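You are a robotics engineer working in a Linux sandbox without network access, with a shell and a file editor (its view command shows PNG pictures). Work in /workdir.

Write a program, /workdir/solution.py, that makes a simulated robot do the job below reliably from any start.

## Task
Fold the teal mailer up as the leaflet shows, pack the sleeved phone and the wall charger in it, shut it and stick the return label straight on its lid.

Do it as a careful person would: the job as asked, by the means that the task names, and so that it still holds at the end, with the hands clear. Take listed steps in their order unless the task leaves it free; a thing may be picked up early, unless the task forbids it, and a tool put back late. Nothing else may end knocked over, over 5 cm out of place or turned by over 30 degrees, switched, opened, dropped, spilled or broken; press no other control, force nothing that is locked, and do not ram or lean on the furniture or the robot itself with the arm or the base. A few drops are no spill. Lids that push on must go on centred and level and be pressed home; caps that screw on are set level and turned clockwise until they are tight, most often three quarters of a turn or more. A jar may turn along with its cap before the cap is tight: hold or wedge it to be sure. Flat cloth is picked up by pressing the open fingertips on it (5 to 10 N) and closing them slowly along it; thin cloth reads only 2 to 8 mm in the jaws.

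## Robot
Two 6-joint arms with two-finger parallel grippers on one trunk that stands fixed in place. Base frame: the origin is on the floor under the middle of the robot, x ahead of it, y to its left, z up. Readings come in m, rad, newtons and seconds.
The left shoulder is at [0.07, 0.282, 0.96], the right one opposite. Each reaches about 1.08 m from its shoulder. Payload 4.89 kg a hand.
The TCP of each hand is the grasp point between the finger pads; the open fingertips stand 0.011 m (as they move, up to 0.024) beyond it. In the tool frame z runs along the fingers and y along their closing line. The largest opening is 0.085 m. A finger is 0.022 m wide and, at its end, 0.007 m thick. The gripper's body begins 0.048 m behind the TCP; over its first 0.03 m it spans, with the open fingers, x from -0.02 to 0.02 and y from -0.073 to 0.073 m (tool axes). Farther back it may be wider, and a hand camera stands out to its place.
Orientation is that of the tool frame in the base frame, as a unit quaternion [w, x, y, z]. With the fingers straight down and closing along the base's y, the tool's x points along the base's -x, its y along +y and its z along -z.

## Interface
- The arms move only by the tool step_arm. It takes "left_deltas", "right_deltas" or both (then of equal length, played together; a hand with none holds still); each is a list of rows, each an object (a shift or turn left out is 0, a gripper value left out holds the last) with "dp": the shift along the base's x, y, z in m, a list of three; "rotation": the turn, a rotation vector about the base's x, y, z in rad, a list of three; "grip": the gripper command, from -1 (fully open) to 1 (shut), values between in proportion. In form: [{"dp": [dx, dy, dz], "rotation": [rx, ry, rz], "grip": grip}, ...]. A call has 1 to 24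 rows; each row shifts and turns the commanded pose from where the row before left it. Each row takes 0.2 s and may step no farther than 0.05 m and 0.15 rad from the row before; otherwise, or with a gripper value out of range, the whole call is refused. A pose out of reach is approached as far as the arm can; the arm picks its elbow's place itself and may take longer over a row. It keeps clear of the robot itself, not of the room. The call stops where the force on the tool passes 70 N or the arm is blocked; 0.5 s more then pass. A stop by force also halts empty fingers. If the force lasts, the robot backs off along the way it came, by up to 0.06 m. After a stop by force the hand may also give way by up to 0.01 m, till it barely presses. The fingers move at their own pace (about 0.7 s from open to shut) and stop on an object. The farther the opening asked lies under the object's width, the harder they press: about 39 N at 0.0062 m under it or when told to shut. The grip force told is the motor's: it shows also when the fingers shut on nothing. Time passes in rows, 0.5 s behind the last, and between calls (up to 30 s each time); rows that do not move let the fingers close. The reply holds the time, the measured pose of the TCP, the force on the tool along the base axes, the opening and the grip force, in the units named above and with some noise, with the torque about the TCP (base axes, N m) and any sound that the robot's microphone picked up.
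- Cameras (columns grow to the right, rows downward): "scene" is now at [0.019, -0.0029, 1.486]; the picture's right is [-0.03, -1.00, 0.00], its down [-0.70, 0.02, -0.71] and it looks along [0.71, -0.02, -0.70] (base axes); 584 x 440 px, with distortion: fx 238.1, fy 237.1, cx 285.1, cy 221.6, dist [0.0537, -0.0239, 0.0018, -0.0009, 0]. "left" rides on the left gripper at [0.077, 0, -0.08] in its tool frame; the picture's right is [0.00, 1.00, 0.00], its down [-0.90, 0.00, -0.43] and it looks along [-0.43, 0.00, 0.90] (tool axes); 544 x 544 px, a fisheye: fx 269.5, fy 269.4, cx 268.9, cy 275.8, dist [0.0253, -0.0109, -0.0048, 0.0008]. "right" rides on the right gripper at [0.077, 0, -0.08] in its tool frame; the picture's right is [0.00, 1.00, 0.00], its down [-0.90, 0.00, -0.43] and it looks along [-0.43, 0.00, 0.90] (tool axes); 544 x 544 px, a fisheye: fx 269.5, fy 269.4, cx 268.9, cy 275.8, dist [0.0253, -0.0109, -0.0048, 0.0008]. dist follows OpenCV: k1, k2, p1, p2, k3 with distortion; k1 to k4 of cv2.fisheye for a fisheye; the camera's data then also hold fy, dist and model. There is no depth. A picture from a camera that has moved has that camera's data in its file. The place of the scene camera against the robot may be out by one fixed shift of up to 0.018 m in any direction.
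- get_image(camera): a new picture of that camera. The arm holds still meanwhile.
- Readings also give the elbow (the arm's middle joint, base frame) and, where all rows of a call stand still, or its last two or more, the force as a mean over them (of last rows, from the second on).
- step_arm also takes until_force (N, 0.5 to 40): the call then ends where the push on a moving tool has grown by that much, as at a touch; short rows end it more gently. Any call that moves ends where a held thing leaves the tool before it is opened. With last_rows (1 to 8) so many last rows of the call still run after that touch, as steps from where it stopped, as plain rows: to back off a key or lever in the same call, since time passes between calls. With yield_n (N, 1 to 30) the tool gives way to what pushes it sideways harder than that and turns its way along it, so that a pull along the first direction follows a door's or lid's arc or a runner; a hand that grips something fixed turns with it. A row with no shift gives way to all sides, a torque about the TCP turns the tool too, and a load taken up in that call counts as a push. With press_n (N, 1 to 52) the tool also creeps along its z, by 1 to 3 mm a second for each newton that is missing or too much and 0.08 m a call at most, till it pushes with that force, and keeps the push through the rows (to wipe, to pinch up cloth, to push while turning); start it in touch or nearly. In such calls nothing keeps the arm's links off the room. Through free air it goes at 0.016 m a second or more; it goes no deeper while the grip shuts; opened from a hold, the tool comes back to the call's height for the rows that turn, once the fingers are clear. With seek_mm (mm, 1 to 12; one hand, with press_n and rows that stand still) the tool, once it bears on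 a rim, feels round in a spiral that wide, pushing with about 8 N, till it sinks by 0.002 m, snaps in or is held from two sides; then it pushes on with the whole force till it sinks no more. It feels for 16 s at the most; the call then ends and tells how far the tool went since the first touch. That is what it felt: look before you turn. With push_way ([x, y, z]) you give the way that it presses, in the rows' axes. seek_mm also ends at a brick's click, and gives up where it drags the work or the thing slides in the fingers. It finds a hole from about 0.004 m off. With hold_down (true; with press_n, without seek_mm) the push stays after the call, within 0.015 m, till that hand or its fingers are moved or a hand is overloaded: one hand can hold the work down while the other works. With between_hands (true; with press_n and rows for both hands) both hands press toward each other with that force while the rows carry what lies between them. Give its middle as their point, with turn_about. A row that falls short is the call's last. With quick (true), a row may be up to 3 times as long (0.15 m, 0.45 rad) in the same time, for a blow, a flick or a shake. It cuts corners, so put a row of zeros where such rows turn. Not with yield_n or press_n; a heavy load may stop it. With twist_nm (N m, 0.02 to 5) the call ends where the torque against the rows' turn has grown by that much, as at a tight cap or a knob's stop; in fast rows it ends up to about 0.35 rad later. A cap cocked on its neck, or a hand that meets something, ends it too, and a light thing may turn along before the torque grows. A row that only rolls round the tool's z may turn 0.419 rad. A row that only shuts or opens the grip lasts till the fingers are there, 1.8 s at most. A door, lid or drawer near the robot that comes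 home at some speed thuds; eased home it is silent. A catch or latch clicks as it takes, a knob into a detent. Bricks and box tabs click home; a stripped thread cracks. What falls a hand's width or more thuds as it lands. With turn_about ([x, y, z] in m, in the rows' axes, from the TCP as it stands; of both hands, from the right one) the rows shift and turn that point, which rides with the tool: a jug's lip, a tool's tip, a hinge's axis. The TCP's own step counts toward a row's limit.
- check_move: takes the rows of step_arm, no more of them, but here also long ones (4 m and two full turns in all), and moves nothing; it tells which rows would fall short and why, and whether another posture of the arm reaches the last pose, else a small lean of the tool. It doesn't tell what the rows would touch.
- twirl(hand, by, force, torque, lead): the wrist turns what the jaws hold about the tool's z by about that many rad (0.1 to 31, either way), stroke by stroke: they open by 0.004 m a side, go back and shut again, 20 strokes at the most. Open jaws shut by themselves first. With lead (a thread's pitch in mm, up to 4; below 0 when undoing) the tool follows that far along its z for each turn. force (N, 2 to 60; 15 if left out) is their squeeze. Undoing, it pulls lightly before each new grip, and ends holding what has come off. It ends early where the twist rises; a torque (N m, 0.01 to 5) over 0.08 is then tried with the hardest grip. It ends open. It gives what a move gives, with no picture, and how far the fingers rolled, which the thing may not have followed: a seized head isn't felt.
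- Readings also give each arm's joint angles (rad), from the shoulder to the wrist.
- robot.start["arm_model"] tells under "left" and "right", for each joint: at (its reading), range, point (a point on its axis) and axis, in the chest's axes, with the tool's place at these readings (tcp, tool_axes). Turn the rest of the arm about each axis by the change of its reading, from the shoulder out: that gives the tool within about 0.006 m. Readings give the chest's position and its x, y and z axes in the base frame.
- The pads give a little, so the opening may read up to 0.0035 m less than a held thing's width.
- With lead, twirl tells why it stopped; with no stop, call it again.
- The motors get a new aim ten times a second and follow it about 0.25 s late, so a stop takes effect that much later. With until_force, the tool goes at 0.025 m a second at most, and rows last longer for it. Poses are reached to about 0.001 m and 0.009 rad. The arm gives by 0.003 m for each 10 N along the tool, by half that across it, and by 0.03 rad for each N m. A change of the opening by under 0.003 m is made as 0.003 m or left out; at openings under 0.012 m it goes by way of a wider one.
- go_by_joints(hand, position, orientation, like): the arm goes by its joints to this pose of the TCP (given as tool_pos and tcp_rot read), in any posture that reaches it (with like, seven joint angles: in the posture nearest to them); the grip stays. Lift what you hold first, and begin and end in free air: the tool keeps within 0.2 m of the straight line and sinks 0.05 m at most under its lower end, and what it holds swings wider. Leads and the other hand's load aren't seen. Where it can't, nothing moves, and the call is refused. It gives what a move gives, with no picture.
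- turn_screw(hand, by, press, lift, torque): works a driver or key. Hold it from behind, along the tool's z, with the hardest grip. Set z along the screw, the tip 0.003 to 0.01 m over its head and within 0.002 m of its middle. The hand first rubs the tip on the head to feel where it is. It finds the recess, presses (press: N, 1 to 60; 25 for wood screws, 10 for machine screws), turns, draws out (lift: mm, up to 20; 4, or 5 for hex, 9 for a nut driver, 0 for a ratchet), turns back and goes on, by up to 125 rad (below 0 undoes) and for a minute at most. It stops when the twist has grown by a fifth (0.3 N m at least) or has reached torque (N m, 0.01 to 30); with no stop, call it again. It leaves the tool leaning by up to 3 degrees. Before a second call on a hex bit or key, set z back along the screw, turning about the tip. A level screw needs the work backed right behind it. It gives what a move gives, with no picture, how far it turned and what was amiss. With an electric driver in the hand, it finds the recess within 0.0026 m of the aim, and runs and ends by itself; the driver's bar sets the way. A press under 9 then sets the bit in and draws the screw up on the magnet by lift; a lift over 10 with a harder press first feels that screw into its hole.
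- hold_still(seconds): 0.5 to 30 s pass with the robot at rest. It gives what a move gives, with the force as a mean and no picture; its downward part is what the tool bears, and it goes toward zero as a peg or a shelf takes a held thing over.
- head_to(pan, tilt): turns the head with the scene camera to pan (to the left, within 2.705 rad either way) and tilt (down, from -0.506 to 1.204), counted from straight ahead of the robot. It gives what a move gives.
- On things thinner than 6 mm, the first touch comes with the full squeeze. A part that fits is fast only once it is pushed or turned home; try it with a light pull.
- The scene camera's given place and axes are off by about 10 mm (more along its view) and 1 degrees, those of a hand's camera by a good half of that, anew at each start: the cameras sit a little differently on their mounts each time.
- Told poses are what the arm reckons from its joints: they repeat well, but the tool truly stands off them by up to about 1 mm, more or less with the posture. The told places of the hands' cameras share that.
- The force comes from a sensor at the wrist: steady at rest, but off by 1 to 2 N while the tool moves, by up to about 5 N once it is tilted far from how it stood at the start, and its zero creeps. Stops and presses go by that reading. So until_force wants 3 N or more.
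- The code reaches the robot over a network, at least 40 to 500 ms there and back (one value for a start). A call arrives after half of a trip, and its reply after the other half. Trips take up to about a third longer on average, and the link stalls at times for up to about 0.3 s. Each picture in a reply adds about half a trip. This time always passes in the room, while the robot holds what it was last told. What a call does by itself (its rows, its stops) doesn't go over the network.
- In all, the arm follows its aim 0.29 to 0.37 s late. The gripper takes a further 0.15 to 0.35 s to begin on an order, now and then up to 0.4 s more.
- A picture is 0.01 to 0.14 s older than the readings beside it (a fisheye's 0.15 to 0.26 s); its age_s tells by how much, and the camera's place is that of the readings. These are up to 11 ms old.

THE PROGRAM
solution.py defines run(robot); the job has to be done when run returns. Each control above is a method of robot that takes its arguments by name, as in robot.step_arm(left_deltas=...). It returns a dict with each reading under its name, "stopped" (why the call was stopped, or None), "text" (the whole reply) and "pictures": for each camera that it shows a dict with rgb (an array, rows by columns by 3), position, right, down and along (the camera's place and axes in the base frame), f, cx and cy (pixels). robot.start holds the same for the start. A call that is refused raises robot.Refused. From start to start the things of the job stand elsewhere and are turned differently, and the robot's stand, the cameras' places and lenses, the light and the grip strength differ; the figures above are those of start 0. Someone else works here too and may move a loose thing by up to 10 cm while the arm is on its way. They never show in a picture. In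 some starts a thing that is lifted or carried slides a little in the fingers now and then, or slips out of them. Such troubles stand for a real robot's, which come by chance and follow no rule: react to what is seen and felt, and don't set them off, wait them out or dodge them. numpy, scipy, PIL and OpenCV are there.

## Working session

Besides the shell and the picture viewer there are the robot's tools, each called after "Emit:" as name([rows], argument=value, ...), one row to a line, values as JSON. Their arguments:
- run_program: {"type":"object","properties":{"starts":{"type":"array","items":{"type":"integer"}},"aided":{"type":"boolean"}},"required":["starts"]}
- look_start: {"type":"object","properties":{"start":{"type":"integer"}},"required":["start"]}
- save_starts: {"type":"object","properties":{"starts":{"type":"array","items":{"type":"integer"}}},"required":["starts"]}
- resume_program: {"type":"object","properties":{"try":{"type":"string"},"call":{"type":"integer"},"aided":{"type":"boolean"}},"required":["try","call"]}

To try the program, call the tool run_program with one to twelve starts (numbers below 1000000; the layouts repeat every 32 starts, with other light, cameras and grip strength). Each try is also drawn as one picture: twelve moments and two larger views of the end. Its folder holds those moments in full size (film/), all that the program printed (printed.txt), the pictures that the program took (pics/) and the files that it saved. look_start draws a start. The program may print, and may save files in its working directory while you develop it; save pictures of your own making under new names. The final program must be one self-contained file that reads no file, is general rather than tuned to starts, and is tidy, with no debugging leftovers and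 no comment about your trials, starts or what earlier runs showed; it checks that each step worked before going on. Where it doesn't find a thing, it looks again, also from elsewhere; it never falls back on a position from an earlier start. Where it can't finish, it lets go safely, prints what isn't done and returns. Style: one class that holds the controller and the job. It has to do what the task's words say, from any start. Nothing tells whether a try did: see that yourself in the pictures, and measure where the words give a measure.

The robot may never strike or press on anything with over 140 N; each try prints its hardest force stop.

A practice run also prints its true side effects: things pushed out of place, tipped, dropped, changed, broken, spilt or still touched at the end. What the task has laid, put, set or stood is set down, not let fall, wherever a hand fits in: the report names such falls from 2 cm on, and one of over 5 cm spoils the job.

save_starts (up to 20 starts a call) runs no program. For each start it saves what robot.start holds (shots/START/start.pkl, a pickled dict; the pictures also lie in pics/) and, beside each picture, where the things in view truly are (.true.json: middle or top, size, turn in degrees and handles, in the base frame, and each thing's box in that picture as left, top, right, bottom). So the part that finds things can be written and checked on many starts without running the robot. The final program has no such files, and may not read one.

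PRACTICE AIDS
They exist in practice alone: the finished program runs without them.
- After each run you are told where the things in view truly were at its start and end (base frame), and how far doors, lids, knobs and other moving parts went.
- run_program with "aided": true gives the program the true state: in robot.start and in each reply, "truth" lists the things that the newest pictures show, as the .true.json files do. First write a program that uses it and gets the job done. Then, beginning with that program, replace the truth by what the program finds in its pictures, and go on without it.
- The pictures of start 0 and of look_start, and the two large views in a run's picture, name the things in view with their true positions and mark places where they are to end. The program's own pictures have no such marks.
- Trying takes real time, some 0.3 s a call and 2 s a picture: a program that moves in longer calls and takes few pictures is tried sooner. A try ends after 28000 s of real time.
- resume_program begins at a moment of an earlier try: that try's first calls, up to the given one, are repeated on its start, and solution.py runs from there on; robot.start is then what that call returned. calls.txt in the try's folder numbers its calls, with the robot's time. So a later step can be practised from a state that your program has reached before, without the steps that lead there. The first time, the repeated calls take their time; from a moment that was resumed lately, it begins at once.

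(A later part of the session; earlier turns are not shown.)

```bash
cd /workdir && cat src/a_head.py src/c_motion.py src/c_views.py src/f_pack.py
```

```text
"""Folds the teal mailer, packs the phone and the charger, shuts the lid and labels it.

Lengths are in mm and angles in degrees.  The mailer's frame lies on the table under the
middle of its base: x to the right as seen from its front wall, y toward the lid, z up.
"""
import re
from collections import namedtuple
from contextlib import suppress

import cv2
import numpy as np
from scipy.spatial.transform import Rotation

HANDS = ('left', 'right')
SIDE = {'left': -1, 'right': 1}
OTHER = {'left': 'right', 'right': 'left'}
X, Y, Z = np.eye(3)
TABLE = 740.0
CARD = 3.0
DEPTH = 435.0       # of the free part of the table, in front of the leaflet
LABEL = np.array([20.0, 0.0, 60.0])     # where the leaflet has the label's middle
SHUT = 1.5          # opening at which the two fingers work as one without squeezing

# A waypoint of the fingertips; a field left at None stays as it was.
Way = namedtuple('Way', 'tip rot gap speed wait', defaults=(None, None, None, None, 0.0))


class Failed(Exception):
    """A step did not work."""


def cos(a):
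    return np.cos(np.radians(a))


def sin(a):
    return np.sin(np.radians(a))


def wrap(a):
    return (a + 180.0) % 360.0 - 180.0


def unit(v):
    v = np.asarray(v, float)
    return v / np.linalg.norm(v)


def turn(axis, angle):
    return Rotation.from_rotvec(unit(axis) * np.radians(angle)).as_matrix()


def angle_between(a, b):
    return np.degrees(Rotation.from_matrix(a @ b.T).magnitude())


def tool(along, camera):
    """Tool axes with the fingers pointing `along` and the camera on the side `camera`."""
    z = unit(along)
    x = unit(np.asarray(camera, float) - z * np.dot(camera, z))
    return np.column_stack([x, np.cross(z, x), z])


def span(a, b, step):
    """Values from just after a to b, at most `step` apart."""
    return np.linspace(a, b, int(np.ceil(abs(b - a) / step - 1e-9)) + 1)[1:]


def overhang(gap):
    """How far the fingertips stand beyond the TCP at this opening."""
    return np.sqrt(57.5 ** 2 - (gap / 2 - 5.5) ** 2) - 33.0


def viewing(target, along, camera, distance):
    """The waypoint from which a hand's camera looks along the fingers at a target."""
    rot = tool(along, camera)
    return Way(np.asarray(target, float) + rot @ [-77.0, 0.0, 104.0 - distance], rot, SHUT)


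def posture(hand, tcp, rot):
    """Heading of the arm, the three wrist angles and the stretch (1 = straight) for a pose."""
    side = -SIDE[hand]
    wrist = tcp - 242.0 * rot[:, 2] - [60.0, 420.0 * side, 960.0]
    heading = np.arctan2(wrist[1], wrist[0]) + side * np.arcsin(min(1.0, 134.0 / np.hypot(*wrist[:2])))
    local = turn(Z, -np.degrees(heading)) @ rot @ turn(Y, 180)
    pitch, swing, roll = Rotation.from_matrix(local).as_euler('YXZ', degrees=True)
    ahead = wrist @ [np.cos(heading), np.sin(heading), 0.0] - 100.0 * cos(pitch)
    stretch = np.hypot(ahead, wrist[2] + 100.0 * sin(pitch)) / 817.0
    return np.array([np.degrees(heading), pitch, swing, roll]), stretch


def orientation(angles):
    """The tool axes that go with the angles of `posture`."""
    local = Rotation.from_euler('YXZ', angles[1:], degrees=True).as_matrix()
    return turn(Z, angles[0]) @ local @ turn(Y, 180)


class MailerJob:
    """The controller and the job."""

    def __init__(self, robot):
        self.robot = robot
        self.now = robot.start
        self.aim = {hand: self.measured(hand) for hand in HANDS}
        self.mounts = {camera: np.zeros(6) for camera in (*HANDS, 'scene')}
        self.origin, self.axes, self.angles = np.zeros(3), np.eye(3), {}
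        self.table_front = self.table_right = None
        self.things = {}            # those that lie on the table
        self.let_go = set()         # those that have been let go in the tray
        self.holder = None          # the hand that holds the mailer down
        self.carrying = None        # what the left hand carries, and where it took it
        self.clicks = 0

    # ------------------------------------------------------------------ readings

    def measured(self, hand):
        w, x, y, z = self.now[hand + '_tcp_rot']
        rot = Rotation.from_quat([x, y, z, w]).as_matrix()
        gap = float(np.clip(self.gap(hand), 0.0, 85.0))
        return Way(1000.0 * np.asarray(self.now[hand + '_tool_pos']) + overhang(gap) * rot[:, 2], rot, gap)

    def gap(self, hand):
        return 1000.0 * self.now[hand + '_opening']

    def force(self, hand):
        return np.asarray(self.now[hand + '_contact_force'], float)

    # ------------------------------------------------------------------ the mailer's frame

    def pose(self):
        return np.array([*self.origin[:2], np.degrees(np.arctan2(self.axes[1, 0], self.axes[0, 0]))])

    def set_pose(self, pose):
        self.origin, self.axes = np.array([*pose[:2], TABLE]), turn(Z, pose[2])

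    def lid_angle(self):
        """How far the lid stands above level."""
        return 180.0 - self.angles['back'] - self.angles.get('lid', 0.0)

    def world(self, point):
        return self.origin + self.axes @ np.asarray(point, float)

    def local(self, point):
        return (np.asarray(point, float) - self.origin) @ self.axes

    def at(self, point, rot=None, gap=None, speed=None):
        """A waypoint given in the mailer's frame."""
        return Way(self.world(point), None if rot is None else self.axes @ rot, gap, speed)

    # ------------------------------------------------------------------ motion

    def sample(self, hand, path, speed):
        """The aim after each row along a path of waypoints."""
        last, out = self.aim[hand], []
        for way in path:
            goal = Way(*(old if new is None else new for old, new in zip(last[:3], way[:3])))
            ends = [w.tip - overhang(w.gap) * w.rot[:, 2] for w in (last, goal)]
            swing = Rotation.from_matrix(goal.rot @ last.rot.T).as_rotvec()
            a, b = posture(hand, ends[0], last.rot)[0], posture(hand, ends[1], goal.rot)[0]
            by_joints = np.abs(b - a).max() > 40.0
            rows = int(np.ceil(np.linalg.norm(goal.tip - last.tip) / (0.2 * (way.speed or speed)) - 1e-6))
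            rows = max(rows, int(np.ceil(np.linalg.norm(swing) / 0.145)), int(goal.gap != last.gap))
            while rows:
                part = [last]
                for t in np.arange(1, rows + 1) / rows:
                    rot = orientation(a + t * (b - a)) if by_joints else \
                        Rotation.from_rotvec(t * swing).as_matrix() @ last.rot
                    gap = goal.gap if min(goal.gap, last.gap) < 15.0 else last.gap + t * (goal.gap - last.gap)
                    part.append(Way(last.tip + t * (goal.tip - last.tip), rot, gap))
                steps = [self.row(p, q) for p, q in zip(part, part[1:])]
                if all(np.linalg.norm(s['dp']) < 0.0495 and np.linalg.norm(s['rotation']) < 0.149 for s in steps):
                    out += part[1:]
                    break
                rows += 1
            out += [goal] * int(round(way.wait / 0.2))
            last = goal
        return out

    @staticmethod
    def row(old, new):
        shift = new.tip - overhang(new.gap) * new.rot[:, 2] - old.tip + overhang(old.gap) * old.rot[:, 2]
        row = dict(dp=(shift / 1000.0).tolist(),
                   rotation=Rotation.from_matrix(new.rot @ old.rot.T).as_rotvec().tolist())
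        if new.gap != old.gap:
            row['grip'] = float(np.clip(1.0 - new.gap / 42.5, -1.0, 1.0))
        return row

    def note(self, reply):
        self.now = reply
        self.clicks += 'click' in reply['text']

    def move(self, paths, speed=240.0, touch=None):
        """Takes the hands along their paths together; tells whether a touch of `touch` newtons ended it."""
        aims = {hand: self.sample(hand, paths.get(hand, ()), speed) for hand in HANDS}
        for _ in range(30):
            if not any(aims.values()):
                break
            count = min(24, max(map(len, aims.values())))
            call = dict(until_force=touch) if touch else {}
            for hand, rows in aims.items():
                if rows:
                    part = [self.aim[hand]] + (rows + rows[-1:] * count)[:count]
                    call[hand + '_deltas'] = [self.row(p, q) for p, q in zip(part, part[1:])]
                    self.aim[hand] = part[-1]
            self.note(self.robot.step_arm(**call))
            stopped, wanted = self.now['stopped'], dict(self.aim)
            if not stopped and 'out of reach' not in self.now['text']:
                aims = {hand: rows[count:] for hand, rows in aims.items()}
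                continue
            for hand in HANDS:
                if stopped or aims[hand]:
                    self.take_measured(hand)
            if stopped and touch and 'as was asked' in stopped:
                return True
            if stopped and (self.carrying or 'left the tool' not in stopped):
                raise Failed(stopped)
            # Card that gives way under the fingers is told as a lost load: go on from that row.
            row = stopped and re.search(r'row (\d+)', self.now['text'])
            for hand, rows in aims.items():
                rows = rows[int(row[1]) - 1 if row else count:] or [wanted[hand]] * bool(stopped)
                aims[hand] = self.sample(hand, rows[:1], 100.0) + rows[1:]
        for hand in paths:
            if np.linalg.norm(self.force(hand)) < 3.0 and np.linalg.norm(self.lag(hand)) > 3.5:
                self.say('resync %s %s' % (hand, self.lag(hand)))
                self.take_measured(hand)
        return False

    def lag(self, hand):
        """How far the TCP stands short of its aim."""
        tip, rot, gap = self.aim[hand][:3]
        return tip - overhang(gap) * rot[:, 2] - 1000.0 * np.asarray(self.now[hand + '_tool_pos'])

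    def take_measured(self, hand):
        """After a stop the robot aims at where it stands; the opening asked is sent anew."""
        tip, rot, gap = self.measured(hand)[:3]
        keep = self.aim[hand].gap
        keep = keep if abs(keep - gap) < 8.0 else gap
        self.aim[hand] = Way(tip + (overhang(keep) - overhang(gap)) * rot[:, 2], rot, keep)

    def go(self, hand, path, speed=240.0, touch=None):
        return self.move({hand: path}, speed, touch)

    def grip(self, hand, gap):
        """Opens or shuts the fingers with the hand at rest, and waits for them."""
        tip, rot, old = self.aim[hand][:3]
        self.note(self.robot.step_arm(**{hand + '_deltas': [dict(grip=float(np.clip(1.0 - gap / 42.5, -1.0, 1.0)))]}))
        self.aim[hand] = Way(tip + (overhang(gap) - overhang(old)) * rot[:, 2], rot, gap)
        if self.now['stopped']:
            for each in HANDS:
                self.take_measured(each)
        return self.gap(hand)

    def rest(self, seconds):
        self.note(self.robot.hold_still(seconds=seconds))

    def retreat(self):
        """Both hands let go of what they touch, and back off along their fingers and upward."""
        with suppress(Failed):
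            if self.still_held():
                self.put_back()
        self.holder = self.carrying = None
        for hand in HANDS:
            self.take_measured(hand)
            if self.now[hand + '_finger_force'] > 8 and self.gap(hand) > 3:
                self.grip(hand, min(85.0, self.gap(hand) + 10))
            tip, rot = self.aim[hand][:2]
            if tip[2] < TABLE + 200:
                back = tip - 50 * rot[:, 2] + 15 * Z
                with suppress(Failed):
                    self.go(hand, [Way(back, speed=80), Way([*back[:2], TABLE + 240], speed=150)])

    # ------------------------------------------------------------------ looking

    def look(self, *cameras):
        """New pictures, taken once the arms have come to rest."""
        self.rest(0.8)
        return [View(camera, self.robot.get_image(camera=camera)['pictures'][camera], self.mounts[camera])
                for camera in cameras]

    def blank_view(self, hand, number):
        """One of three views of the flat blank that differ enough to tell how the camera is mounted."""
        s, middle = SIDE[hand], self.world([0, 50, 0])
        target = [min(middle[0], 830.0), max(middle[1], -190.0) if hand == 'left' else middle[1], TABLE]
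        along, camera, distance = (([0.45, s * 0.55, -1], -X, 430), ([0.12, s * 0.65, -1], [-0.2, -s, 0], 400),
                                   ([0.85, s * 0.4, -1], [-0.2, s, 0], 390))[number]
        return viewing(target, along, camera, distance)

    def aside(self, hand):
        """Where a hand waits, looking at the mailer."""
        s = SIDE[hand]
        return self.at(*viewing([0, 25, 75], [-s * 0.66, 0.45, -0.6], [s, -0.7, 0], 320)[:3])

    def sight_blank(self):
        """Finds the blank roughly with the scene camera, turning the head if need be."""
        for pan in (None, -0.5, 0.4):
            if pan is not None:
                self.note(self.robot.head_to(pan=pan, tilt=0.75))
            pose, score = search_mailer(self.look('scene'), np.array([850.0, -100.0, 0.0]), {}, 450, 180)
            if score > 0.5:
                return self.set_pose(pose)
        raise Failed('the blank is not in sight')

    def survey(self):
        """Finds the blank and the table's edges, and from the blank's outline how the hands' cameras sit."""
        def model(values):
            for view in views:
                view.seat(values[3:9] if view.camera == 'left' else values[9:])
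            return draw_mailer(views, values[:3], {})

        self.sight_blank()
        views = []
        for numbers in ((0, 1), (2, 2), (1, 0)):
            self.move({hand: [self.blank_view(hand, number)] for hand, number in zip(HANDS, numbers)})
            views += self.look(*HANDS)
        pose = search_mailer(views, self.pose(), {}, 150, 180)[0]
        values, found = fit(model, [*pose, *np.zeros(12)], [20, 20, 10] + [0.5, 0.5, 0.5, 5, 5, 5] * 2, teal,
                            (20, 14, 8, 5, 3, 2))
        model(values)
        self.set_pose(values[:3])
        self.mounts.update(left=values[3:9], right=values[9:])
        self.table_front, self.table_right = (table_edge(views, axis, self.origin) + 4 for axis in (0, 1))
        self.saw('survey', found, views)
        return found > 0.72

    def find_mailer(self, expected=(), cameras=HANDS):
        """Takes the mailer's pose, and the angles of the creases just folded, from the free hands' cameras."""
        views, pose, expected = self.look(*(hand for hand in cameras if hand != self.holder)), self.pose(), dict(expected)
        for reach in (0, 125, 250):
            angles = {**self.angles, **expected}
            if reach:
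                pose = search_mailer(views, self.pose(), angles, reach, reach / 2.5)[0]
            for crease in list(angles) if reach else expected:
                angles[crease] = likeliest_angle(views, pose, angles, crease)
            pose, angles, found = fit_mailer(views, pose, angles, expected)
            self.saw('mailer', found, views, pose, {crease: angles[crease] for crease in expected})
            if found > 0.5:
                break
        else:
            raise Failed('the mailer is not where or as it should be')
        # One camera tells less than two, so a small change that it shows is taken by half.
        change = np.array([*(pose - self.pose())[:2], wrap(pose[2] - self.pose()[2])])
        self.set_pose(pose - change / 2 * (len(views) == 1 and np.abs(change).max() < 3))
        self.angles.update({crease: angles[crease] for crease in expected})
        return views

    def spot(self, name, views, near=None):
        """Looks for a thing in these pictures, all over the table or near where it was; tells whether it is there."""
        area = np.array([self.table_front + 10, self.table_front + DEPTH, self.table_right + 20, self.table_right + 770])
        if near is not None:
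            area = np.clip(np.repeat(near[:2], 2) + [-125, 125, -125, 125], area[[0, 0, 2, 2]], area[[1, 1, 3, 3]])
        others = self.others(name)
        pose, found, look = max((search_thing(views, look, area, others) + (look,) for look in LOOKS[name]),
                                key=lambda result: result[1] - 0.1 * (result[2] is not LOOKS[name][0]))
        self.saw(name, found, views, pose)
        sure = found > (0.45 if look.solid else 0.6)
        if sure:
            self.things[name] = described(name, look, pose, views)
        return sure

    def find_things(self, *names, needed=None):
        """The left hand looks for things, from more and more places till it has those needed; gives the rest."""
        target, missing = [min(self.table_front + 220, 880.0), self.table_right + 570, TABLE], names
        for shift, along, camera in ((0, [0.4, -0.15, -1], -X), (0, [0.7, -0.5, -1], [-0.3, 1, 0]),
                                     (-130 * X, [0.1, -0.2, -1], -X), (-220 * Y, [0.45, -0.5, -1], -X)):
            self.go('left', [viewing(np.add(target, shift), along, camera, 390)])
            views = self.look('left')
            missing = [name for name in missing
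                       if not (name in self.things and self.spot(name, views, self.things[name].top) or self.spot(name, views))]
            if not missing or needed and needed not in missing:
                break
        return missing

    def refind(self, name):
        if self.find_things(name):
            raise Failed(f'the {name} is not in sight')

    # ------------------------------------------------------------------ packing

    def mailer_parts(self):
        """The tray and, while it is open, the lid, as things in the way."""
        parts = [([0, 0, 62], [180, 110, 62])] + [([0, 85, 200], [162, 90, 200])] * int(self.lid_angle() > 30)
        return [Thing(self.world(top), self.pose()[2], np.array(size, float)) for top, size in parts]

    def others(self, name):
        return [thing for other, thing in self.things.items() if other != name] + (self.mailer_parts() if self.angles else [])

    def margin(self, ways, name):
        """How much room the left hand has at these waypoints, or how much reach is left if that is less."""
        points = np.array([hand_points(way) for way in ways])
        x, _, z = points.reshape(-1, 3).T
        room = min(*(distance_to_thing(thing, points.reshape(-1, 3)) for thing in self.others(name)),
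                   points[:, 12:, 2].min() - TABLE, (self.table_front + DEPTH + 0.3 * (z - TABLE) - x).min())
        angles, stretch = zip(*(posture('left', way.tip - overhang(way.gap) * way.rot[:, 2], way.rot) for way in ways))
        return min(room - 5, 600 * (0.985 - max(stretch)), 150 - np.abs(angles)[:, 3].max())

    def plan_grip(self, name, thing):
        """The grip across a thing with the most room and the least lean: its margin, its waypoint and its heading."""
        plans, width, phone = [], thing.size[1], name == 'phone'
        for heading in (thing.yaw, thing.yaw + 180):
            ahead = turn(Z, heading)[:, 0]
            for lean, spare in grid((14, 22, 30) if phone else (0, 12, 24, 32), (24, 14)):
                tip = np.array([*thing.top[:2], TABLE + 4 + 11 * sin(lean)]) - 42 * phone * ahead
                rot, gap = tool(sin(lean) * ahead - cos(lean) * Z, -ahead), width + spare
                way = Way(tip - (overhang(width) - overhang(gap)) * rot[:, 2], rot, gap)
                margin = self.margin([way._replace(tip=way.tip + rise * Z) for rise in (0, 20, 40)], name)
                roll = posture('left', way.tip, rot)[0][3]
                plans.append((min(margin, 8) + 0.15 * spare - 0.05 * lean - 0.01 * abs(roll), margin, way, heading))
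        return max(plans, key=lambda plan: plan[0])[1:]

    def plan_slide(self, name):
        """The shortest slide by a fingertip that brings a thing to where it can be gripped, if there is one."""
        thing, others = self.things[name], self.others(name)

        def room(shift):
            return min(distance_to_thing(other, lifted(footprint(thing) + shift[:2], TABLE)) for other in others)

        shifts = grid(np.arange(-200, 61, 20), np.arange(-140, 141, 20), [0])
        for shift in shifts[np.argsort(np.linalg.norm(shifts, axis=1))][1:]:
            x, y, _ = thing.top + shift - [self.table_front, self.table_right, 0]
            if not (70 < x < DEPTH - 60 and 150 < y < 680) \
                    or min(room(t * shift) for t in span(0, 1, 0.15)) < min(10, room(0 * shift) - 1) \
                    or self.plan_grip(name, thing._replace(top=thing.top + shift))[0] < 12:
                continue
            for lean, heading, roll in grid((15, 30, 42, 52), (0, -35, 35), (0, 50, -50, 90, -90, 130, -130)):
                rot = turn(Z, heading) @ turn(Y, -lean) @ turn(Z, roll) @ tool(-Z, -X)
                tip = thing.top + (11 * abs(rot[2, 0]) + 7.3 * abs(rot[2, 1])) * Z
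                if self.margin([Way(tip + t * shift, rot, SHUT) for t in (0, 0.3, 0.6, 1)], name) > 4:
                    return Way(tip, rot, SHUT), shift
        return None

    def slide(self, name, way, shift):
        self.go('left', [way._replace(tip=way.tip + 70 * Z - 30 * way.rot[:, 2]), Way(way.tip + 15 * Z)])
        if self.go('left', [Way(way.tip - 6 * Z)], touch=4):
            tip = self.measured('left').tip - 4 * Z
            self.say('on it')
            self.go('left', [Way(tip), Way(tip + shift)], 60)
            self.say('slid')
            self.things[name] = self.things[name]._replace(top=self.things[name].top + shift)
        self.go('left', self.lift_off('left'))

    def approach(self, name):
        """Brings the left hand over a thing, following it if it has been moved; gives the grip and its heading."""
        slides = 0
        for _ in range(8):
            thing = self.things[name]
            margin, way, heading = self.plan_grip(name, thing)
            self.say('grip %s margin %.0f lean %.0f gap %.0f' % (name, margin, np.degrees(np.arccos(-way.rot[2, 2])), way.gap))
            slide = margin < 0 and slides < 3 and self.plan_slide(name)
            if slide:
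                slides += 1
                self.slide(name, *slide)
                self.refind(name)
                continue
            self.go('left', [way._replace(tip=way.tip + 55 * Z - 65 * way.rot[:, 2])])
            if not self.spot(name, self.look('left'), thing.top):
                self.refind(name)
                if not same_place(thing, self.things[name]):
                    continue
                self.go('left', [way._replace(tip=way.tip + 55 * Z - 65 * way.rot[:, 2])])
            if same_place(thing, self.things[name]):
                return self.plan_grip(name, self.things[name])[1:]
        raise Failed(f'the {name} does not keep its place')

    def still_held(self):
        return self.carrying is not None and self.gap('left') > self.things[self.carrying[0]].size[1] - 7

    def put_back(self):
        """Sets the carried thing down where it was taken from."""
        taken, tip = self.carrying[1], self.aim['left'].tip
        self.go('left', [Way([*tip[:2], max(tip[2], TABLE + 115)]), Way(taken.tip + 100 * Z, taken.rot), Way(taken.tip + 20 * Z)], 150)
        self.go('left', [Way(taken.tip)], touch=4)

    def carry(self, path, speed):
        """Moves the left hand, and makes sure that it still holds what it has picked up."""
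        self.go('left', path, speed)
        if not self.still_held():
            raise Failed(f'the {self.carrying[0]} has slipped out of the fingers')

    def is_packed(self, name):
        """Looks whether a thing lies in the tray."""
        floor = TABLE + CARD + (name == 'charger') * LOOKS['phone'][0].size[2]
        x, y, _ = self.origin
        views = self.stand_clear()
        for again in (False, True):
            if again:
                self.go('left', [self.at(*viewing([0, 0, 20], [0.1, 0.25, -1], -Y, 330)[:3])])
                views = self.look('left')
            pose, found = max((search_thing(views, look, (x - 30, x + 31, y - 50, y + 51), floor=floor) for look in LOOKS[name]),
                              key=lambda result: result[1])
            self.saw(name, found, views, pose)
            if found > 0.4:
                del self.things[name]
                return True
        return False

    def pack(self, name):
        """The left hand lays the phone on the floor of the tray, or the charger on the phone."""
        if name in self.find_things(*self.things, needed=name):
            if name not in self.let_go:
                return self.is_packed(name)
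            del self.things[name]
            return True
        way, heading = self.approach(name)
        thing = self.things[name]
        width = thing.size[1]
        self.go('left', [way._replace(tip=way.tip + 45 * Z), Way(way.tip + (thing.size[2] + 6) * Z)], 150)
        if self.go('left', [way], touch=6):
            raise Failed(f'something is in the way of the fingers at the {name}')
        self.say('at ' + name)
        if abs(self.grip('left', width - 10) - width) > 6:
            raise Failed(f'the fingers did not get hold of the {name}')
        self.say('gripped')
        self.carrying = name, self.aim['left']
        grasp, foot = self.aim['left'].tip, np.array([*thing.top[:2], TABLE])
        self.carry([Way(grasp + 20 * Z, speed=80), Way(grasp + 85 * Z - 15 * way.rot[:, 2])], 200)
        self.say('lifted')
        x, y, _ = self.local(self.aim['left'].tip)
        if name == 'phone':
            # The hand cannot follow it down between the walls: the far end is set on the floor first.
            lie = turn(Y, 14)
            place = np.array([62.0, 1.0, CARD]) - lie @ [63, 0, 0]
        else:
            lie, place = turn(Z, 90), np.array([0.0, 4.0, CARD + LOOKS['phone'][0].size[2]])
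        change = self.axes @ lie @ turn(Z, -heading)
        self.carry([self.at([min(x, -225), y, 100]), self.at([-225, 25, 110]),
                    self.at([-200, -15, 118])._replace(rot=change @ way.rot)], 200)
        self.say('beside')
        self.find_mailer(cameras=['right'])
        tip = self.world(place) + change @ (grasp - foot)
        self.carry([Way(tip + self.axes @ [0, -22, 85]), Way(tip + self.axes @ [0, -6, 55]), Way(tip + 36 * Z)], 200)
        self.say('over the floor')
        self.go('left', [Way(tip - 3 * Z)], touch=4)
        self.say('down')
        if self.aim['left'].tip[2] > tip[2] + 14:
            self.go('left', [Way(tip + 45 * Z)], 80)
            self.go('left', [Way(tip + self.axes @ [-10, 0, 40]), Way(tip + self.axes @ [-10, 0, -3])], touch=4)
        self.carrying, tip = None, self.aim['left'].tip
        if self.gap('left') > width - 7:
            self.let_go.add(name)
        self.grip('left', width + 5)
        self.say('let go')
        self.go('left', [Way(tip + 25 * Z, speed=80), Way(tip + self.axes @ [0, -10, 55]), Way(tip + self.axes @ [0, -30, 100]),
                         Way(tip + self.axes @ [-60, -35, 150])])
        return self.is_packed(name)

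    # ------------------------------------------------------------------ shutting the lid

    def lower_lid(self):
        """A finger of the right hand gets behind the lid and creases it forward."""
        def on_back(lid, length=76.0, off=0.0):
            pitch, normal = np.interp(lid, [60, 120], [50, 30]), np.array([0, sin(lid), cos(lid)])
            point = self.on_lid(lid, 48, length) + (CARD / 2 + off) * normal
            return self.touching(point, normal, tool([-cos(pitch), 0, -sin(pitch)], -Y), gap=SHUT)

        self.hold('left', self.hold_rim)
        lid = self.lid_angle()
        start = on_back(lid, off=28)
        self.go('right', [start._replace(tip=start.tip + self.axes @ [130, -30, 70]), Way(start.tip + self.axes @ [70, 0, 20]), start])
        self.say('behind')
        self.go('right', [on_back(a) for a in span(lid + 5, 22, 10)] + [Way(wait=1.5)], 90)
        self.say('lid down')
        self.go('right', [on_back(a) for a in span(22, 72, 20)] + [Way(on_back(72).tip + self.axes @ [90, 10, 50])], 150)
        self.angles['flap'] = min(self.angles['flap'], 60.0)
        self.step_back({'lid': 34.0})
        return self.lid_angle() < 70

    def shut_lid(self):
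        """One finger of the right hand holds the lid down while the other steers the flap in; then it is pressed home."""
        def jaws(rear, front):
            across = rear - front
            return self.at((rear + front) / 2, tool([0, across[2], -across[1]], X), np.linalg.norm(across))

        def lid_spot(lid):
            return self.on_lid(lid, 0, 76) + CARD / 2 * np.array([0, sin(lid), cos(lid)])

        def astride(lid, flap):
            way = lid - flap
            return jaws(lid_spot(lid), self.on_lid(lid, 0, 101) + 35 * np.array([0, -cos(way), sin(way)])
                        + CARD / 2 * np.array([0, sin(way), cos(way)]))

        def pressing(lid):
            return jaws(lid_spot(lid), lid_spot(lid) + [0, -54, -12])

        self.hold('left', self.hold_rim)
        above = astride(50, 57)
        self.go('right', [Way(above.tip + 50 * Z + 25 * self.axes[:, 1], self.axes @ tool(-Z, X), above.gap),
                          Way(above.tip + 25 * Z + 20 * self.axes[:, 1]), astride(44, 66)._replace(speed=70)])
        self.say('astride')
        self.go('right', [astride(a, f) for a, f in ((42, 80), (40, 95), (37, 108), (33, 120), (27, 120), (22, 118))], 40)
        self.say('entered')
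        self.go('right', [jaws(lid_spot(21), lid_spot(21) + [0, -38, -18]), pressing(20)]
                + [pressing(a) for a in span(20, -6, 4)] + [Way(wait=2.0)], 40)
        self.say('shut')
        self.go('right', [Way(self.aim['right'].tip + 25 * Z, speed=50), Way(self.aim['right'].tip + 80 * Z)])
        self.angles['flap'] = 80.0
        self.stand_clear({'lid': 90.0})
        if self.lid_angle() > 7:
            return False
        self.angles.update(back=90.0, lid=91.0, flap=88.0)
        return True
```

```bash
cd /workdir && cat src/b_card.py src/b_vision.py
```

```text
def rectangle(x0, x1, y0, y1):
    return np.array([(x0, y0), (x1, y0), (x1, y1), (x0, y1)], float)


def panels():
    """The panels of the flat blank, parents first: parent, a point and the axis of the crease, outline."""
    out = {'base': (None, None, None, rectangle(-88, 88, -52.5, 52.5)),
           'front': ('base', (0, -52.5), -X, rectangle(-84.7, 84.7, -110, -52.5)),
           'back': ('base', (0, 52.5), X, rectangle(-84.7, 84.7, 52.5, 111)),
           'lid': ('back', (0, 111), X, rectangle(-77, 77, 111, 212)),
           'flap': ('lid', (0, 212), X, np.array([(-71.8, 212), (71.8, 212), (71.8, 243), (66.5, 255), (53, 262.7),
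                                                  (-53, 262.7), (-66.5, 255), (-71.8, 243)]))}
    ear = np.array([(84.7, 55.5), (129, 55.5), (132.6, 59), (132.6, 91.5), (108, 106.5), (84.7, 107.7)])
    wing = np.array([(77, 113), (92, 117), (106, 128), (117, 142), (125, 157), (125, 187.3), (77, 204.5)])
    inner = np.array([(153, -49.4), (208.5, -46.4), (208.5, 46.4), (153, 49.4)])
    for hand, s in SIDE.items():
        for name, parent, outline in (('front ear', 'front', ear * [1, -1]), ('back ear', 'back', ear),
                                      ('outer', 'base', rectangle(88, 146.5, -53.4, 53.4)),
                                      ('top', hand + ' outer', rectangle(146.5, 153, -49.5, 49.5)),
                                      ('inner', hand + ' top', inner), ('wing', 'lid', wing)):
            out[f'{hand} {name}'] = (parent, (s * outline[0, 0], 0), -s * Y, outline * [s, 1.0])
    return out


PANELS = panels()

# A thing on the table: the middle of its top, the heading of its length, and length, width and height.
Thing = namedtuple('Thing', 'top yaw size')


def flat(yaw):
    return turn(Z, yaw)[:2, :2]


def footprint(thing):
    """Points all round the outline of a thing."""
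    corners = rectangle(-0.5, 0.5, -0.5, 0.5) * thing.size[:2] @ flat(thing.yaw).T + thing.top[:2]
    return np.vstack([np.linspace(a, b, 6, endpoint=False) for a, b in zip(corners, np.roll(corners, 1, 0))])


def same_place(one, other):
    return np.linalg.norm(one.top - other.top) < 9 and abs(sin(one.yaw - other.yaw)) < 0.12


def distance_to(outline, points):
    """How far each point lies outside a convex outline; below 0 inside."""
    a, edge = outline, np.roll(outline, -1, 0) - outline
    off = points[:, None] - a
    along = np.clip((off * edge).sum(-1) / (edge * edge).sum(-1), 0, 1)
    distance = np.linalg.norm(off - along[..., None] * edge, axis=-1).min(1)
    side = edge[:, 0] * off[..., 1] - edge[:, 1] * off[..., 0]
    return np.where((side > 0).all(1) | (side < 0).all(1), -distance, distance)


def clearance(pose, points):
    """The room between the flat blank at (x, y, yaw) and the nearest of these points."""
    points = (points - pose[:2]) @ flat(pose[2])
    return min(distance_to(panel[3], points).min() for panel in PANELS.values())


def distance_to_thing(thing, points):
    """How far the nearest of these points lies from a thing that stands on the table."""
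    beside = np.abs((points[:, :2] - thing.top[:2]) @ flat(thing.yaw)) - thing.size[:2] / 2
    out = np.column_stack([beside, points[:, 2] - thing.top[2]])
    return (np.linalg.norm(np.maximum(out, 0), axis=1) + np.minimum(out.max(1), 0)).min()


def hand_points(way):
    """Points on the outside of a hand and its camera."""
    half = way.gap / 2
    outline = [(0, half + 7, 11), (17, half + 14, 12), (34, half + 23, 13), (51, half + 31, 14),
               (70, 48 + half / 2, 14), (88, 61 + half / 4, 14), (40, half, 20), (65, half / 2 + 10, 20)]
    points = [(a * x, b * y, -up) for up, y, x in outline for a in (-1, 0, 1) for b in (-1, 1)]
    points += [(40 * cos(a), 40 * sin(a), -up) for a in range(0, 360, 45) for up in (88, 120, 160)]
    points += [(x, y, -up) for x in (65, 95) for y in (-19, 19) for up in (88, 125)]
    return way.tip + np.array(points) @ way.rot.T


# ---------------------------------------------------------------------- pictures
# A colour gives a signal whose steepest fall is its edge, and how surely each pixel is of that colour.

def teal(r, g, b):
    return g - r, np.clip((g - r - 4) / (0.12 * (g + r) + 4) - 0.5, 0, 1) * (b < 1.35 * g + 12)


def pink(r, g, b):
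    share = np.clip(((r + b) / 2 - g - 3) / (0.5 * np.minimum(0.17 * g, 255 - g) + 2) - 0.4, 0, 1)
    return b - g + 0.5 * (r - g), share * (b > g - 0.1 * r) * (g > 0.4 * r) * (r > 0.85 * b)


def white(r, g, b):
    tint = (np.maximum(r, g) - np.minimum(r, b)) / (r + 20)
    return np.minimum(np.minimum(r, g), b), np.clip((0.28 - tint) / 0.2, 0, 1) * np.clip((b - 80) / 50, 0, 1)


def wood(r, g, b):
    return r - b, np.clip((r - b) / (0.08 * r + 5) - 1.0, 0, 1) * np.clip((r - 90) / 40, 0, 1)


class View:
    """A picture and the camera that took it."""

    def __init__(self, camera, picture, mount):
        self.camera, self.picture, self.layers = camera, picture, {}
        self.rgb = cv2.GaussianBlur(np.asarray(picture['rgb'], np.float32), (0, 0), 0.7)
        self.seat(mount)
        rows, columns = np.indices(self.rgb.shape[:2])
        self.open = ((self.rgb.max(-1) > 70) | (teal(*cv2.split(self.rgb))[1] > 0.3)).astype(np.float32)
        self.open *= np.hypot(columns - picture['cx'], rows - picture['cy']) < 272
        self.open[:3] = self.open[-3:] = self.open[:, :3] = self.open[:, -3:] = 0

    def seat(self, mount):
        """Corrects the told place of the camera by a small turn and shift in its own axes."""
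        told = np.column_stack([self.picture[axis] for axis in ('right', 'down', 'along')])
        self.axes = told @ cv2.Rodrigues(np.radians(mount[:3]))[0]
        self.position = 1000.0 * np.asarray(self.picture['position']) + told @ mount[3:]

    def pixels(self, points):
        x, y, z = np.moveaxis((points - self.position) @ self.axes, -1, 0)
        k, off = self.picture['dist'], np.hypot(x, y) + 1e-9
        if self.picture['model'] == 'fisheye':
            angle = np.minimum(np.arctan2(off, z), 1.5)
            square = angle * angle
            scale = angle * (1 + square * (k[0] + square * (k[1] + square * (k[2] + square * k[3])))) / off
            u, v = x * scale, y * scale
        else:
            x, y = np.array([x, y]) / np.maximum(z, off / 1.7)
            square = x * x + y * y
            scale = 1 + square * (k[0] + square * (k[1] + square * k[4]))
            u = x * scale + 2 * k[2] * x * y + k[3] * (square + 2 * x * x)
            v = y * scale + 2 * k[3] * x * y + k[2] * (square + 2 * y * y)
        return np.stack([self.picture['f'] * u + self.picture['cx'], self.picture['fy'] * v + self.picture['cy']], -1)

    def layer(self, colour):
        if colour not in self.layers:
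            self.layers[colour] = [np.float32(part) for part in colour(*cv2.split(self.rgb))]
        return self.layers[colour]

    def share(self, colour, points):
        """How surely each point shows this colour, and whether it shows at all."""
        at = np.clip(self.pixels(points) + 0.5, 0, np.array(self.open.shape[::-1]) - 1).astype(int)
        return self.layer(colour)[1][at[..., 1], at[..., 0]], self.open[at[..., 1], at[..., 0]]

    def mask(self, outlines):
        mask = np.zeros(self.open.shape, np.uint8)
        for outline in outlines:
            cv2.fillPoly(mask, [np.int32(outline * 16)], 1, shift=4)
        return mask


def sample(image, pixels):
    pixels = np.float32(pixels)
    return cv2.remap(image, pixels[..., 0], pixels[..., 1], cv2.INTER_LINEAR).reshape(pixels.shape[:-1])


def dotted(corners, step):
    """Points all round an outline."""
    out = []
    for a, b in zip(corners, np.roll(corners, -1, 0)):
        count = int(np.ceil(np.linalg.norm(b - a) / step))
        out.append(a + (np.arange(count)[:, None] + 0.5) / count * (b - a))
    return np.vstack(out)


def edges(view, outlines, colour, reach):
    """Searches across the silhouette of some outlines for the edge of a colour.

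    Gives the points of the silhouette that are in sight, their normals and how far out the edge lies, in pixels.
    """
    points, normals = np.vstack(outlines), []
    for outline in outlines:
        along = np.roll(outline, -1, 0) - np.roll(outline, 1, 0)
        across = along[:, ::-1] * [1, -1] * np.sign(cv2.contourArea(np.float32(outline), True))
        normals.append(across / (np.linalg.norm(across, axis=1, keepdims=True) + 1e-9))
    normals, steps = np.vstack(normals), np.arange(-reach - 3, reach + 4.0)
    lines = points[:, None] + steps[:, None] * normals[:, None]
    covered = sample(np.float32(view.mask(outlines)), points[:, None] + [[[2.5], [4], [6]]] * normals[:, None])
    signal, share = (sample(layer, lines) for layer in view.layer(colour))
    fall = signal[:, :-2] - signal[:, 2:]
    score = fall[:, 2:-2] * (share[:, :-6] - share[:, 6:] > 0.25) * (1 - 0.5 * (steps[3:-3] / (reach + 1)) ** 2)
    score *= (fall[:, 2:-2] >= fall[:, 1:-3]) & (fall[:, 2:-2] > fall[:, 3:-1])
    best = score.argmax(1)
    before, peak, after = (np.take_along_axis(fall, best[:, None] + n, 1)[:, 0] for n in (1, 2, 3))
    offsets = steps[best + 3] + 0.5 * (after - before) / np.maximum(2 * peak - before - after, 1e-6)
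    offsets[score.max(1) < 6] = np.nan
    seen = np.flatnonzero((covered.max(1) < 0.01) & (sample(view.open, lines)[:, reach + 1] > 0.5))
    return seen, normals[seen], offsets[seen]


def fit(model, start, spread, colour, reaches):
    """Moves a model till its silhouettes lie on the edges of a colour.

    The model gives pairs of a view and the outlines in it; `spread` is how unsure each starting value is.
    Gives the values and the part of the silhouettes that was found.
    """
    start, spread = np.asarray(start, float), np.asarray(spread, float)
    change = np.zeros(len(start))
    for reach in reaches:
        drawn = model(start + change * spread)
        found = [edges(view, outlines, colour, reach) for view, outlines in drawn]

        def across(drawing):
            return np.concatenate([(np.vstack(outlines)[seen] * normals).sum(1)
                                   for (_, outlines), (seen, normals, _) in zip(drawing, found)])

        offsets, here = np.concatenate([part[2] for part in found]), across(drawn)
        good = np.isfinite(offsets)
        slopes = np.column_stack([across(model(start + (change + nudge) * spread)) - here
                                  for nudge in 0.01 * np.eye(len(start))])[good] / 0.01
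        step, errors = np.zeros(len(start)), offsets[good]
        for width in np.geomspace(reach, max(0.8, reach / 4), 6):
            weighted = slopes.T / (1 + ((errors - slopes @ step) / width) ** 2) ** 2 / 4
            step = np.linalg.solve(weighted @ slopes + np.eye(len(start)), weighted @ errors - change)
        change += step
    return start + change * spread, (np.abs(errors - slopes @ step) < 1.5).sum() / max(len(offsets), 20)


def scan(views, colour, inside, outside, poses):
    """How well a colour fills the points `inside` and shuns those `outside`, at each of some poses (x, y, yaw)."""
    points, scores = np.vstack([inside, outside]), []
    for part in np.array_split(poses, 1 + len(poses) * len(points) // 200000):
        c, s = cos(part[:, 2:]), sin(part[:, 2:])
        placed = np.stack(np.broadcast_arrays(part[:, :1] + c * points[:, 0] - s * points[:, 1],
                                              part[:, 1:2] + s * points[:, 0] + c * points[:, 1], points[:, 2]), -1)
        shares = [view.share(colour, placed)[0] for view in views]
        scores.append(np.mean([share[:, :len(inside)].mean(1) - share[:, len(inside):].sum(1) / max(1, len(outside))
                               for share in shares], axis=0))
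    return np.concatenate(scores)


def grid(*axes):
    return np.stack(np.meshgrid(*axes, indexing='ij'), -1).reshape(-1, len(axes)).astype(float)


def lifted(points, height):
    return np.column_stack([points, np.full(len(points), height)])


OUTLINES = {name: lifted(dotted(panel[3], 9.0), CARD / 2) for name, panel in PANELS.items()}
CREASES = list(PANELS)[1:]


def folded(angles):
    """The axes and the origin of each panel in the mailer's frame, with the creases folded by these angles."""
    out = {'base': (np.eye(3), np.zeros(3))}
    for name in CREASES:
        parent, pivot, axis, _ = PANELS[name]
        rot, pivot = cv2.Rodrigues(axis * np.radians(angles.get(name, 0.0)))[0], np.array([*pivot, CARD / 2])
        out[name] = out[parent][0] @ rot, out[parent][0] @ (pivot - rot @ pivot) + out[parent][1]
    return out


def draw_mailer(views, pose, angles):
    """The outlines of the faces that the panels turn toward each camera."""
    axes, origin, drawing = turn(Z, pose[2]), np.array([*pose[:2], TABLE]), []
    panels = [(OUTLINES[name] @ (axes @ rot).T + axes @ shift + origin, axes @ rot[:, 2])
              for name, (rot, shift) in folded(angles).items()]
    ends = np.cumsum([len(points) for points, _ in panels])[:-1]
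    for view in views:
        faces = [points + CARD / 2 * np.clip((view.position - points[0]) @ normal / 20, -1, 1) * normal
                 for points, normal in panels]
        drawing.append((view, np.split(view.pixels(np.vstack(faces)), ends)))
    return drawing


def search_mailer(views, pose, angles, reach, swing):
    """The pose within `reach` and `swing` of a guess at which the mailer best covers what is teal, and how well."""
    inside = np.vstack([(0.7 * OUTLINES[name][::4] + 0.3 * OUTLINES[name].mean(0)) @ rot.T + shift
                        for name, (rot, shift) in folded(angles).items()])
    around = grid(np.arange(-270, 271, 30), np.arange(-180, 331, 30))
    apart = np.linalg.norm(around[:, None] - inside[:, :2], axis=-1).min(1)
    outside = lifted(around[(apart > 30) & (apart < 58)], 0.0)
    for reach, step, swing, notch in ((reach, 25, swing, 15), (24, 6, 12, 3)):
        shifts = np.arange(-reach, reach + 1, step)
        poses = pose + grid(shifts, shifts, np.arange(-swing, swing + 1, notch))
        scores = scan(views, teal, inside + TABLE * Z, outside + TABLE * Z, poses)
        pose = poses[scores.argmax()]
    return pose, scores.max()


def likeliest_angle(views, pose, angles, crease):
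    """The angle of one crease at which the mailer best covers what is teal in the pictures."""
    votes = [view.open * (2 * view.layer(teal)[1] - 1) for view in views]
    tried = angles[crease] + np.arange(-108.0, 25.0, 6.0)
    scores = [sum(cv2.sumElems(vote * view.mask(outlines))[0]
                  for vote, (view, outlines) in zip(votes, draw_mailer(views, pose, {**angles, crease: angle})))
              for angle in tried]
    return tried[np.argmax(scores - 8.0 * np.abs(tried - angles[crease]))]


def fit_mailer(views, pose, angles, loose=()):
    """The mailer's pose and the angles of its folded creases, of which the `loose` ones are little known."""
    def model(values):
        return draw_mailer(views, values[:3], dict(zip(angles, values[3:])))

    spread = [4, 4, 2] + [7 if name in loose else 2 for name in angles]
    values, found = fit(model, [*pose, *angles.values()], spread, teal, (12, 8, 5, 3, 2))
    return values[:3], dict(zip(angles, values[3:])), found


def table_edge(views, axis, near):
    """Where the table top begins along x or y, as seen from over the table near a point on it."""
    inward, along = np.eye(3)[axis], np.eye(3)[1 - axis]
    tried, score = np.arange(-450, 100, 0.5), 0.0
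    points = near + tried[:, None, None] * inward + np.arange(-200, 201, 20)[:, None] * along
    for view in views:
        signal, share = view.layer(wood)
        outer, before, after, inner = (view.pixels(points + step * inward) for step in (-7, -1.5, 1.5, 7))
        rise = np.clip(sample(signal, after) - sample(signal, before), 0, 60) * sample(share, inner)
        rise *= (1 - sample(share, outer)) * (1 - sample(view.layer(teal)[1], outer))
        score = score + rise.sum(1) * (view.position[axis] > near[axis] + tried + 10)
    return near[axis] + tried[score.argmax()]


# What the cameras go by: a colour, the length, width and height of the part that has it, and whether its sides do.
Look = namedtuple('Look', 'colour size solid')
LOOKS = {'phone': [Look(pink, (104.0, 59.0, 17.0), True)],
         'label': [Look(white, (60.0, 85.0, 52.5), False)],
         'charger': [Look(white, (45.0, 35.0, 22.0), False), Look(white, (45.0, 21.0, 36.0), False)]}


def fit_thing(views, look, pose, floor=TABLE, reaches=(10, 7, 4, 2)):
    """The pose of a thing near a guess, and how well it fits the pictures."""
    half = np.array(look.size[:2]) / 2
    round_off = 2.5
    corners = [(x, y) for a, b in rectangle(-1, 1, -1, 1) * half
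               for x, y in [(a, b - np.sign(b) * round_off), (a - np.sign(a) * round_off, b)][::1 if a * b > 0 else -1]]
    outline = dotted(np.array(corners), 4.0)
    levels = (look.size[2] - 1.5, 2.0) if look.solid else (look.size[2] - 0.5,)

    def model(values):
        rim = outline @ flat(values[2]).T + values[:2]
        return [(view, [view.pixels(lifted(rim, floor + level)) for level in levels]) for view in views]

    return fit(model, pose, [10, 10, 15], look.colour, reaches)


def search_thing(views, look, area, avoid=(), floor=TABLE):
    """The likeliest pose of a thing within an area (x0, x1, y0, y1) and off some others, and how well it fits."""
    size, step = np.array(look.size[:2]), min(look.size[:2]) / 4
    box = rectangle(-0.5, 0.5, -0.5, 0.5)
    inside = lifted(dotted(box * (size - 12), size.sum() / 7), floor + look.size[2])
    outside = lifted(dotted(box * (size + 20), size.sum() / 5), floor + look.size[2])
    spots = grid(np.arange(*area[:2], step), np.arange(*area[2:], step), [0])
    for other in avoid:
        spots = spots[distance_to(footprint(other)[::6], spots[:, :2]) > 8]
    middle = lifted(box * min(size) * 0.6, floor + look.size[2]) if look.colour is white else inside
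    spots = spots[np.argsort(-scan(views, look.colour, middle, outside, spots))[:300]]
    poses = (spots[:, None] + grid([0], [0], np.arange(0, 180, 15))).reshape(-1, 3)
    scores, results = scan(views, look.colour, inside, outside, poses), []
    for _ in range(4):
        guess = poses[scores.argmax()]
        pose, found = fit_thing(views, look, guess, floor)
        results.append((pose, found * np.clip(2 * scan(views, look.colour, inside, outside, pose[None])[0], 0, 1)))
        scores[(np.linalg.norm(poses[:, :2] - guess[:2], axis=1) < 25) & (abs(sin(poses[:, 2] - guess[2])) < 0.6)] = -1
    return max(results, key=lambda result: result[1])


def described(name, look, pose, views, floor=TABLE):
    """The whole thing of which this part was found."""
    middle, yaw, size = pose[:2], pose[2], np.array(look.size)
    if name == 'phone':
        # The phone stands out of its sleeve at the end where no table shows.
        end = lifted(grid([58, 64, 70], [-15, 0, 15]), floor + 12)
        yaw += 180 * scan(views, wood, end, end[:0], pose + grid([0], [0], [0, 180])).argmin()
        middle, size[0] = middle + flat(yaw) @ [11, 0], 126
    elif name == 'charger':
        size += [38, 1, 0]                  # its pins may be at either end
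    else:
        yaw += 180 * (sin(yaw) > 0)         # the end with the barcode overhangs the block toward the robot
        size[1] += 16                       # and the block stands out behind
    return Thing(np.array([*middle, floor + size[2]]), yaw, size)


def fit_held_label(views, tip, axes):
    """How the label lies in fingers that point along the y of `axes` and down: its shift, its turn and the fit."""
    outline = dotted(rectangle(-30, 30, -42.5, 42.5), 4.0)

    def model(values):
        points = lifted(outline @ flat(values[2]).T + [values[0], 31.5 + values[1]], values[3])
        return [(view, [view.pixels(tip + points @ (axes @ turn(X, -values[4])).T)]) for view in views]

    values, found = fit(model, [0, 0, 0, 0, 35], [6, 6, 6, 0.7, 3], white, (12, 8, 5, 3, 2))
    return values[:3], found
```

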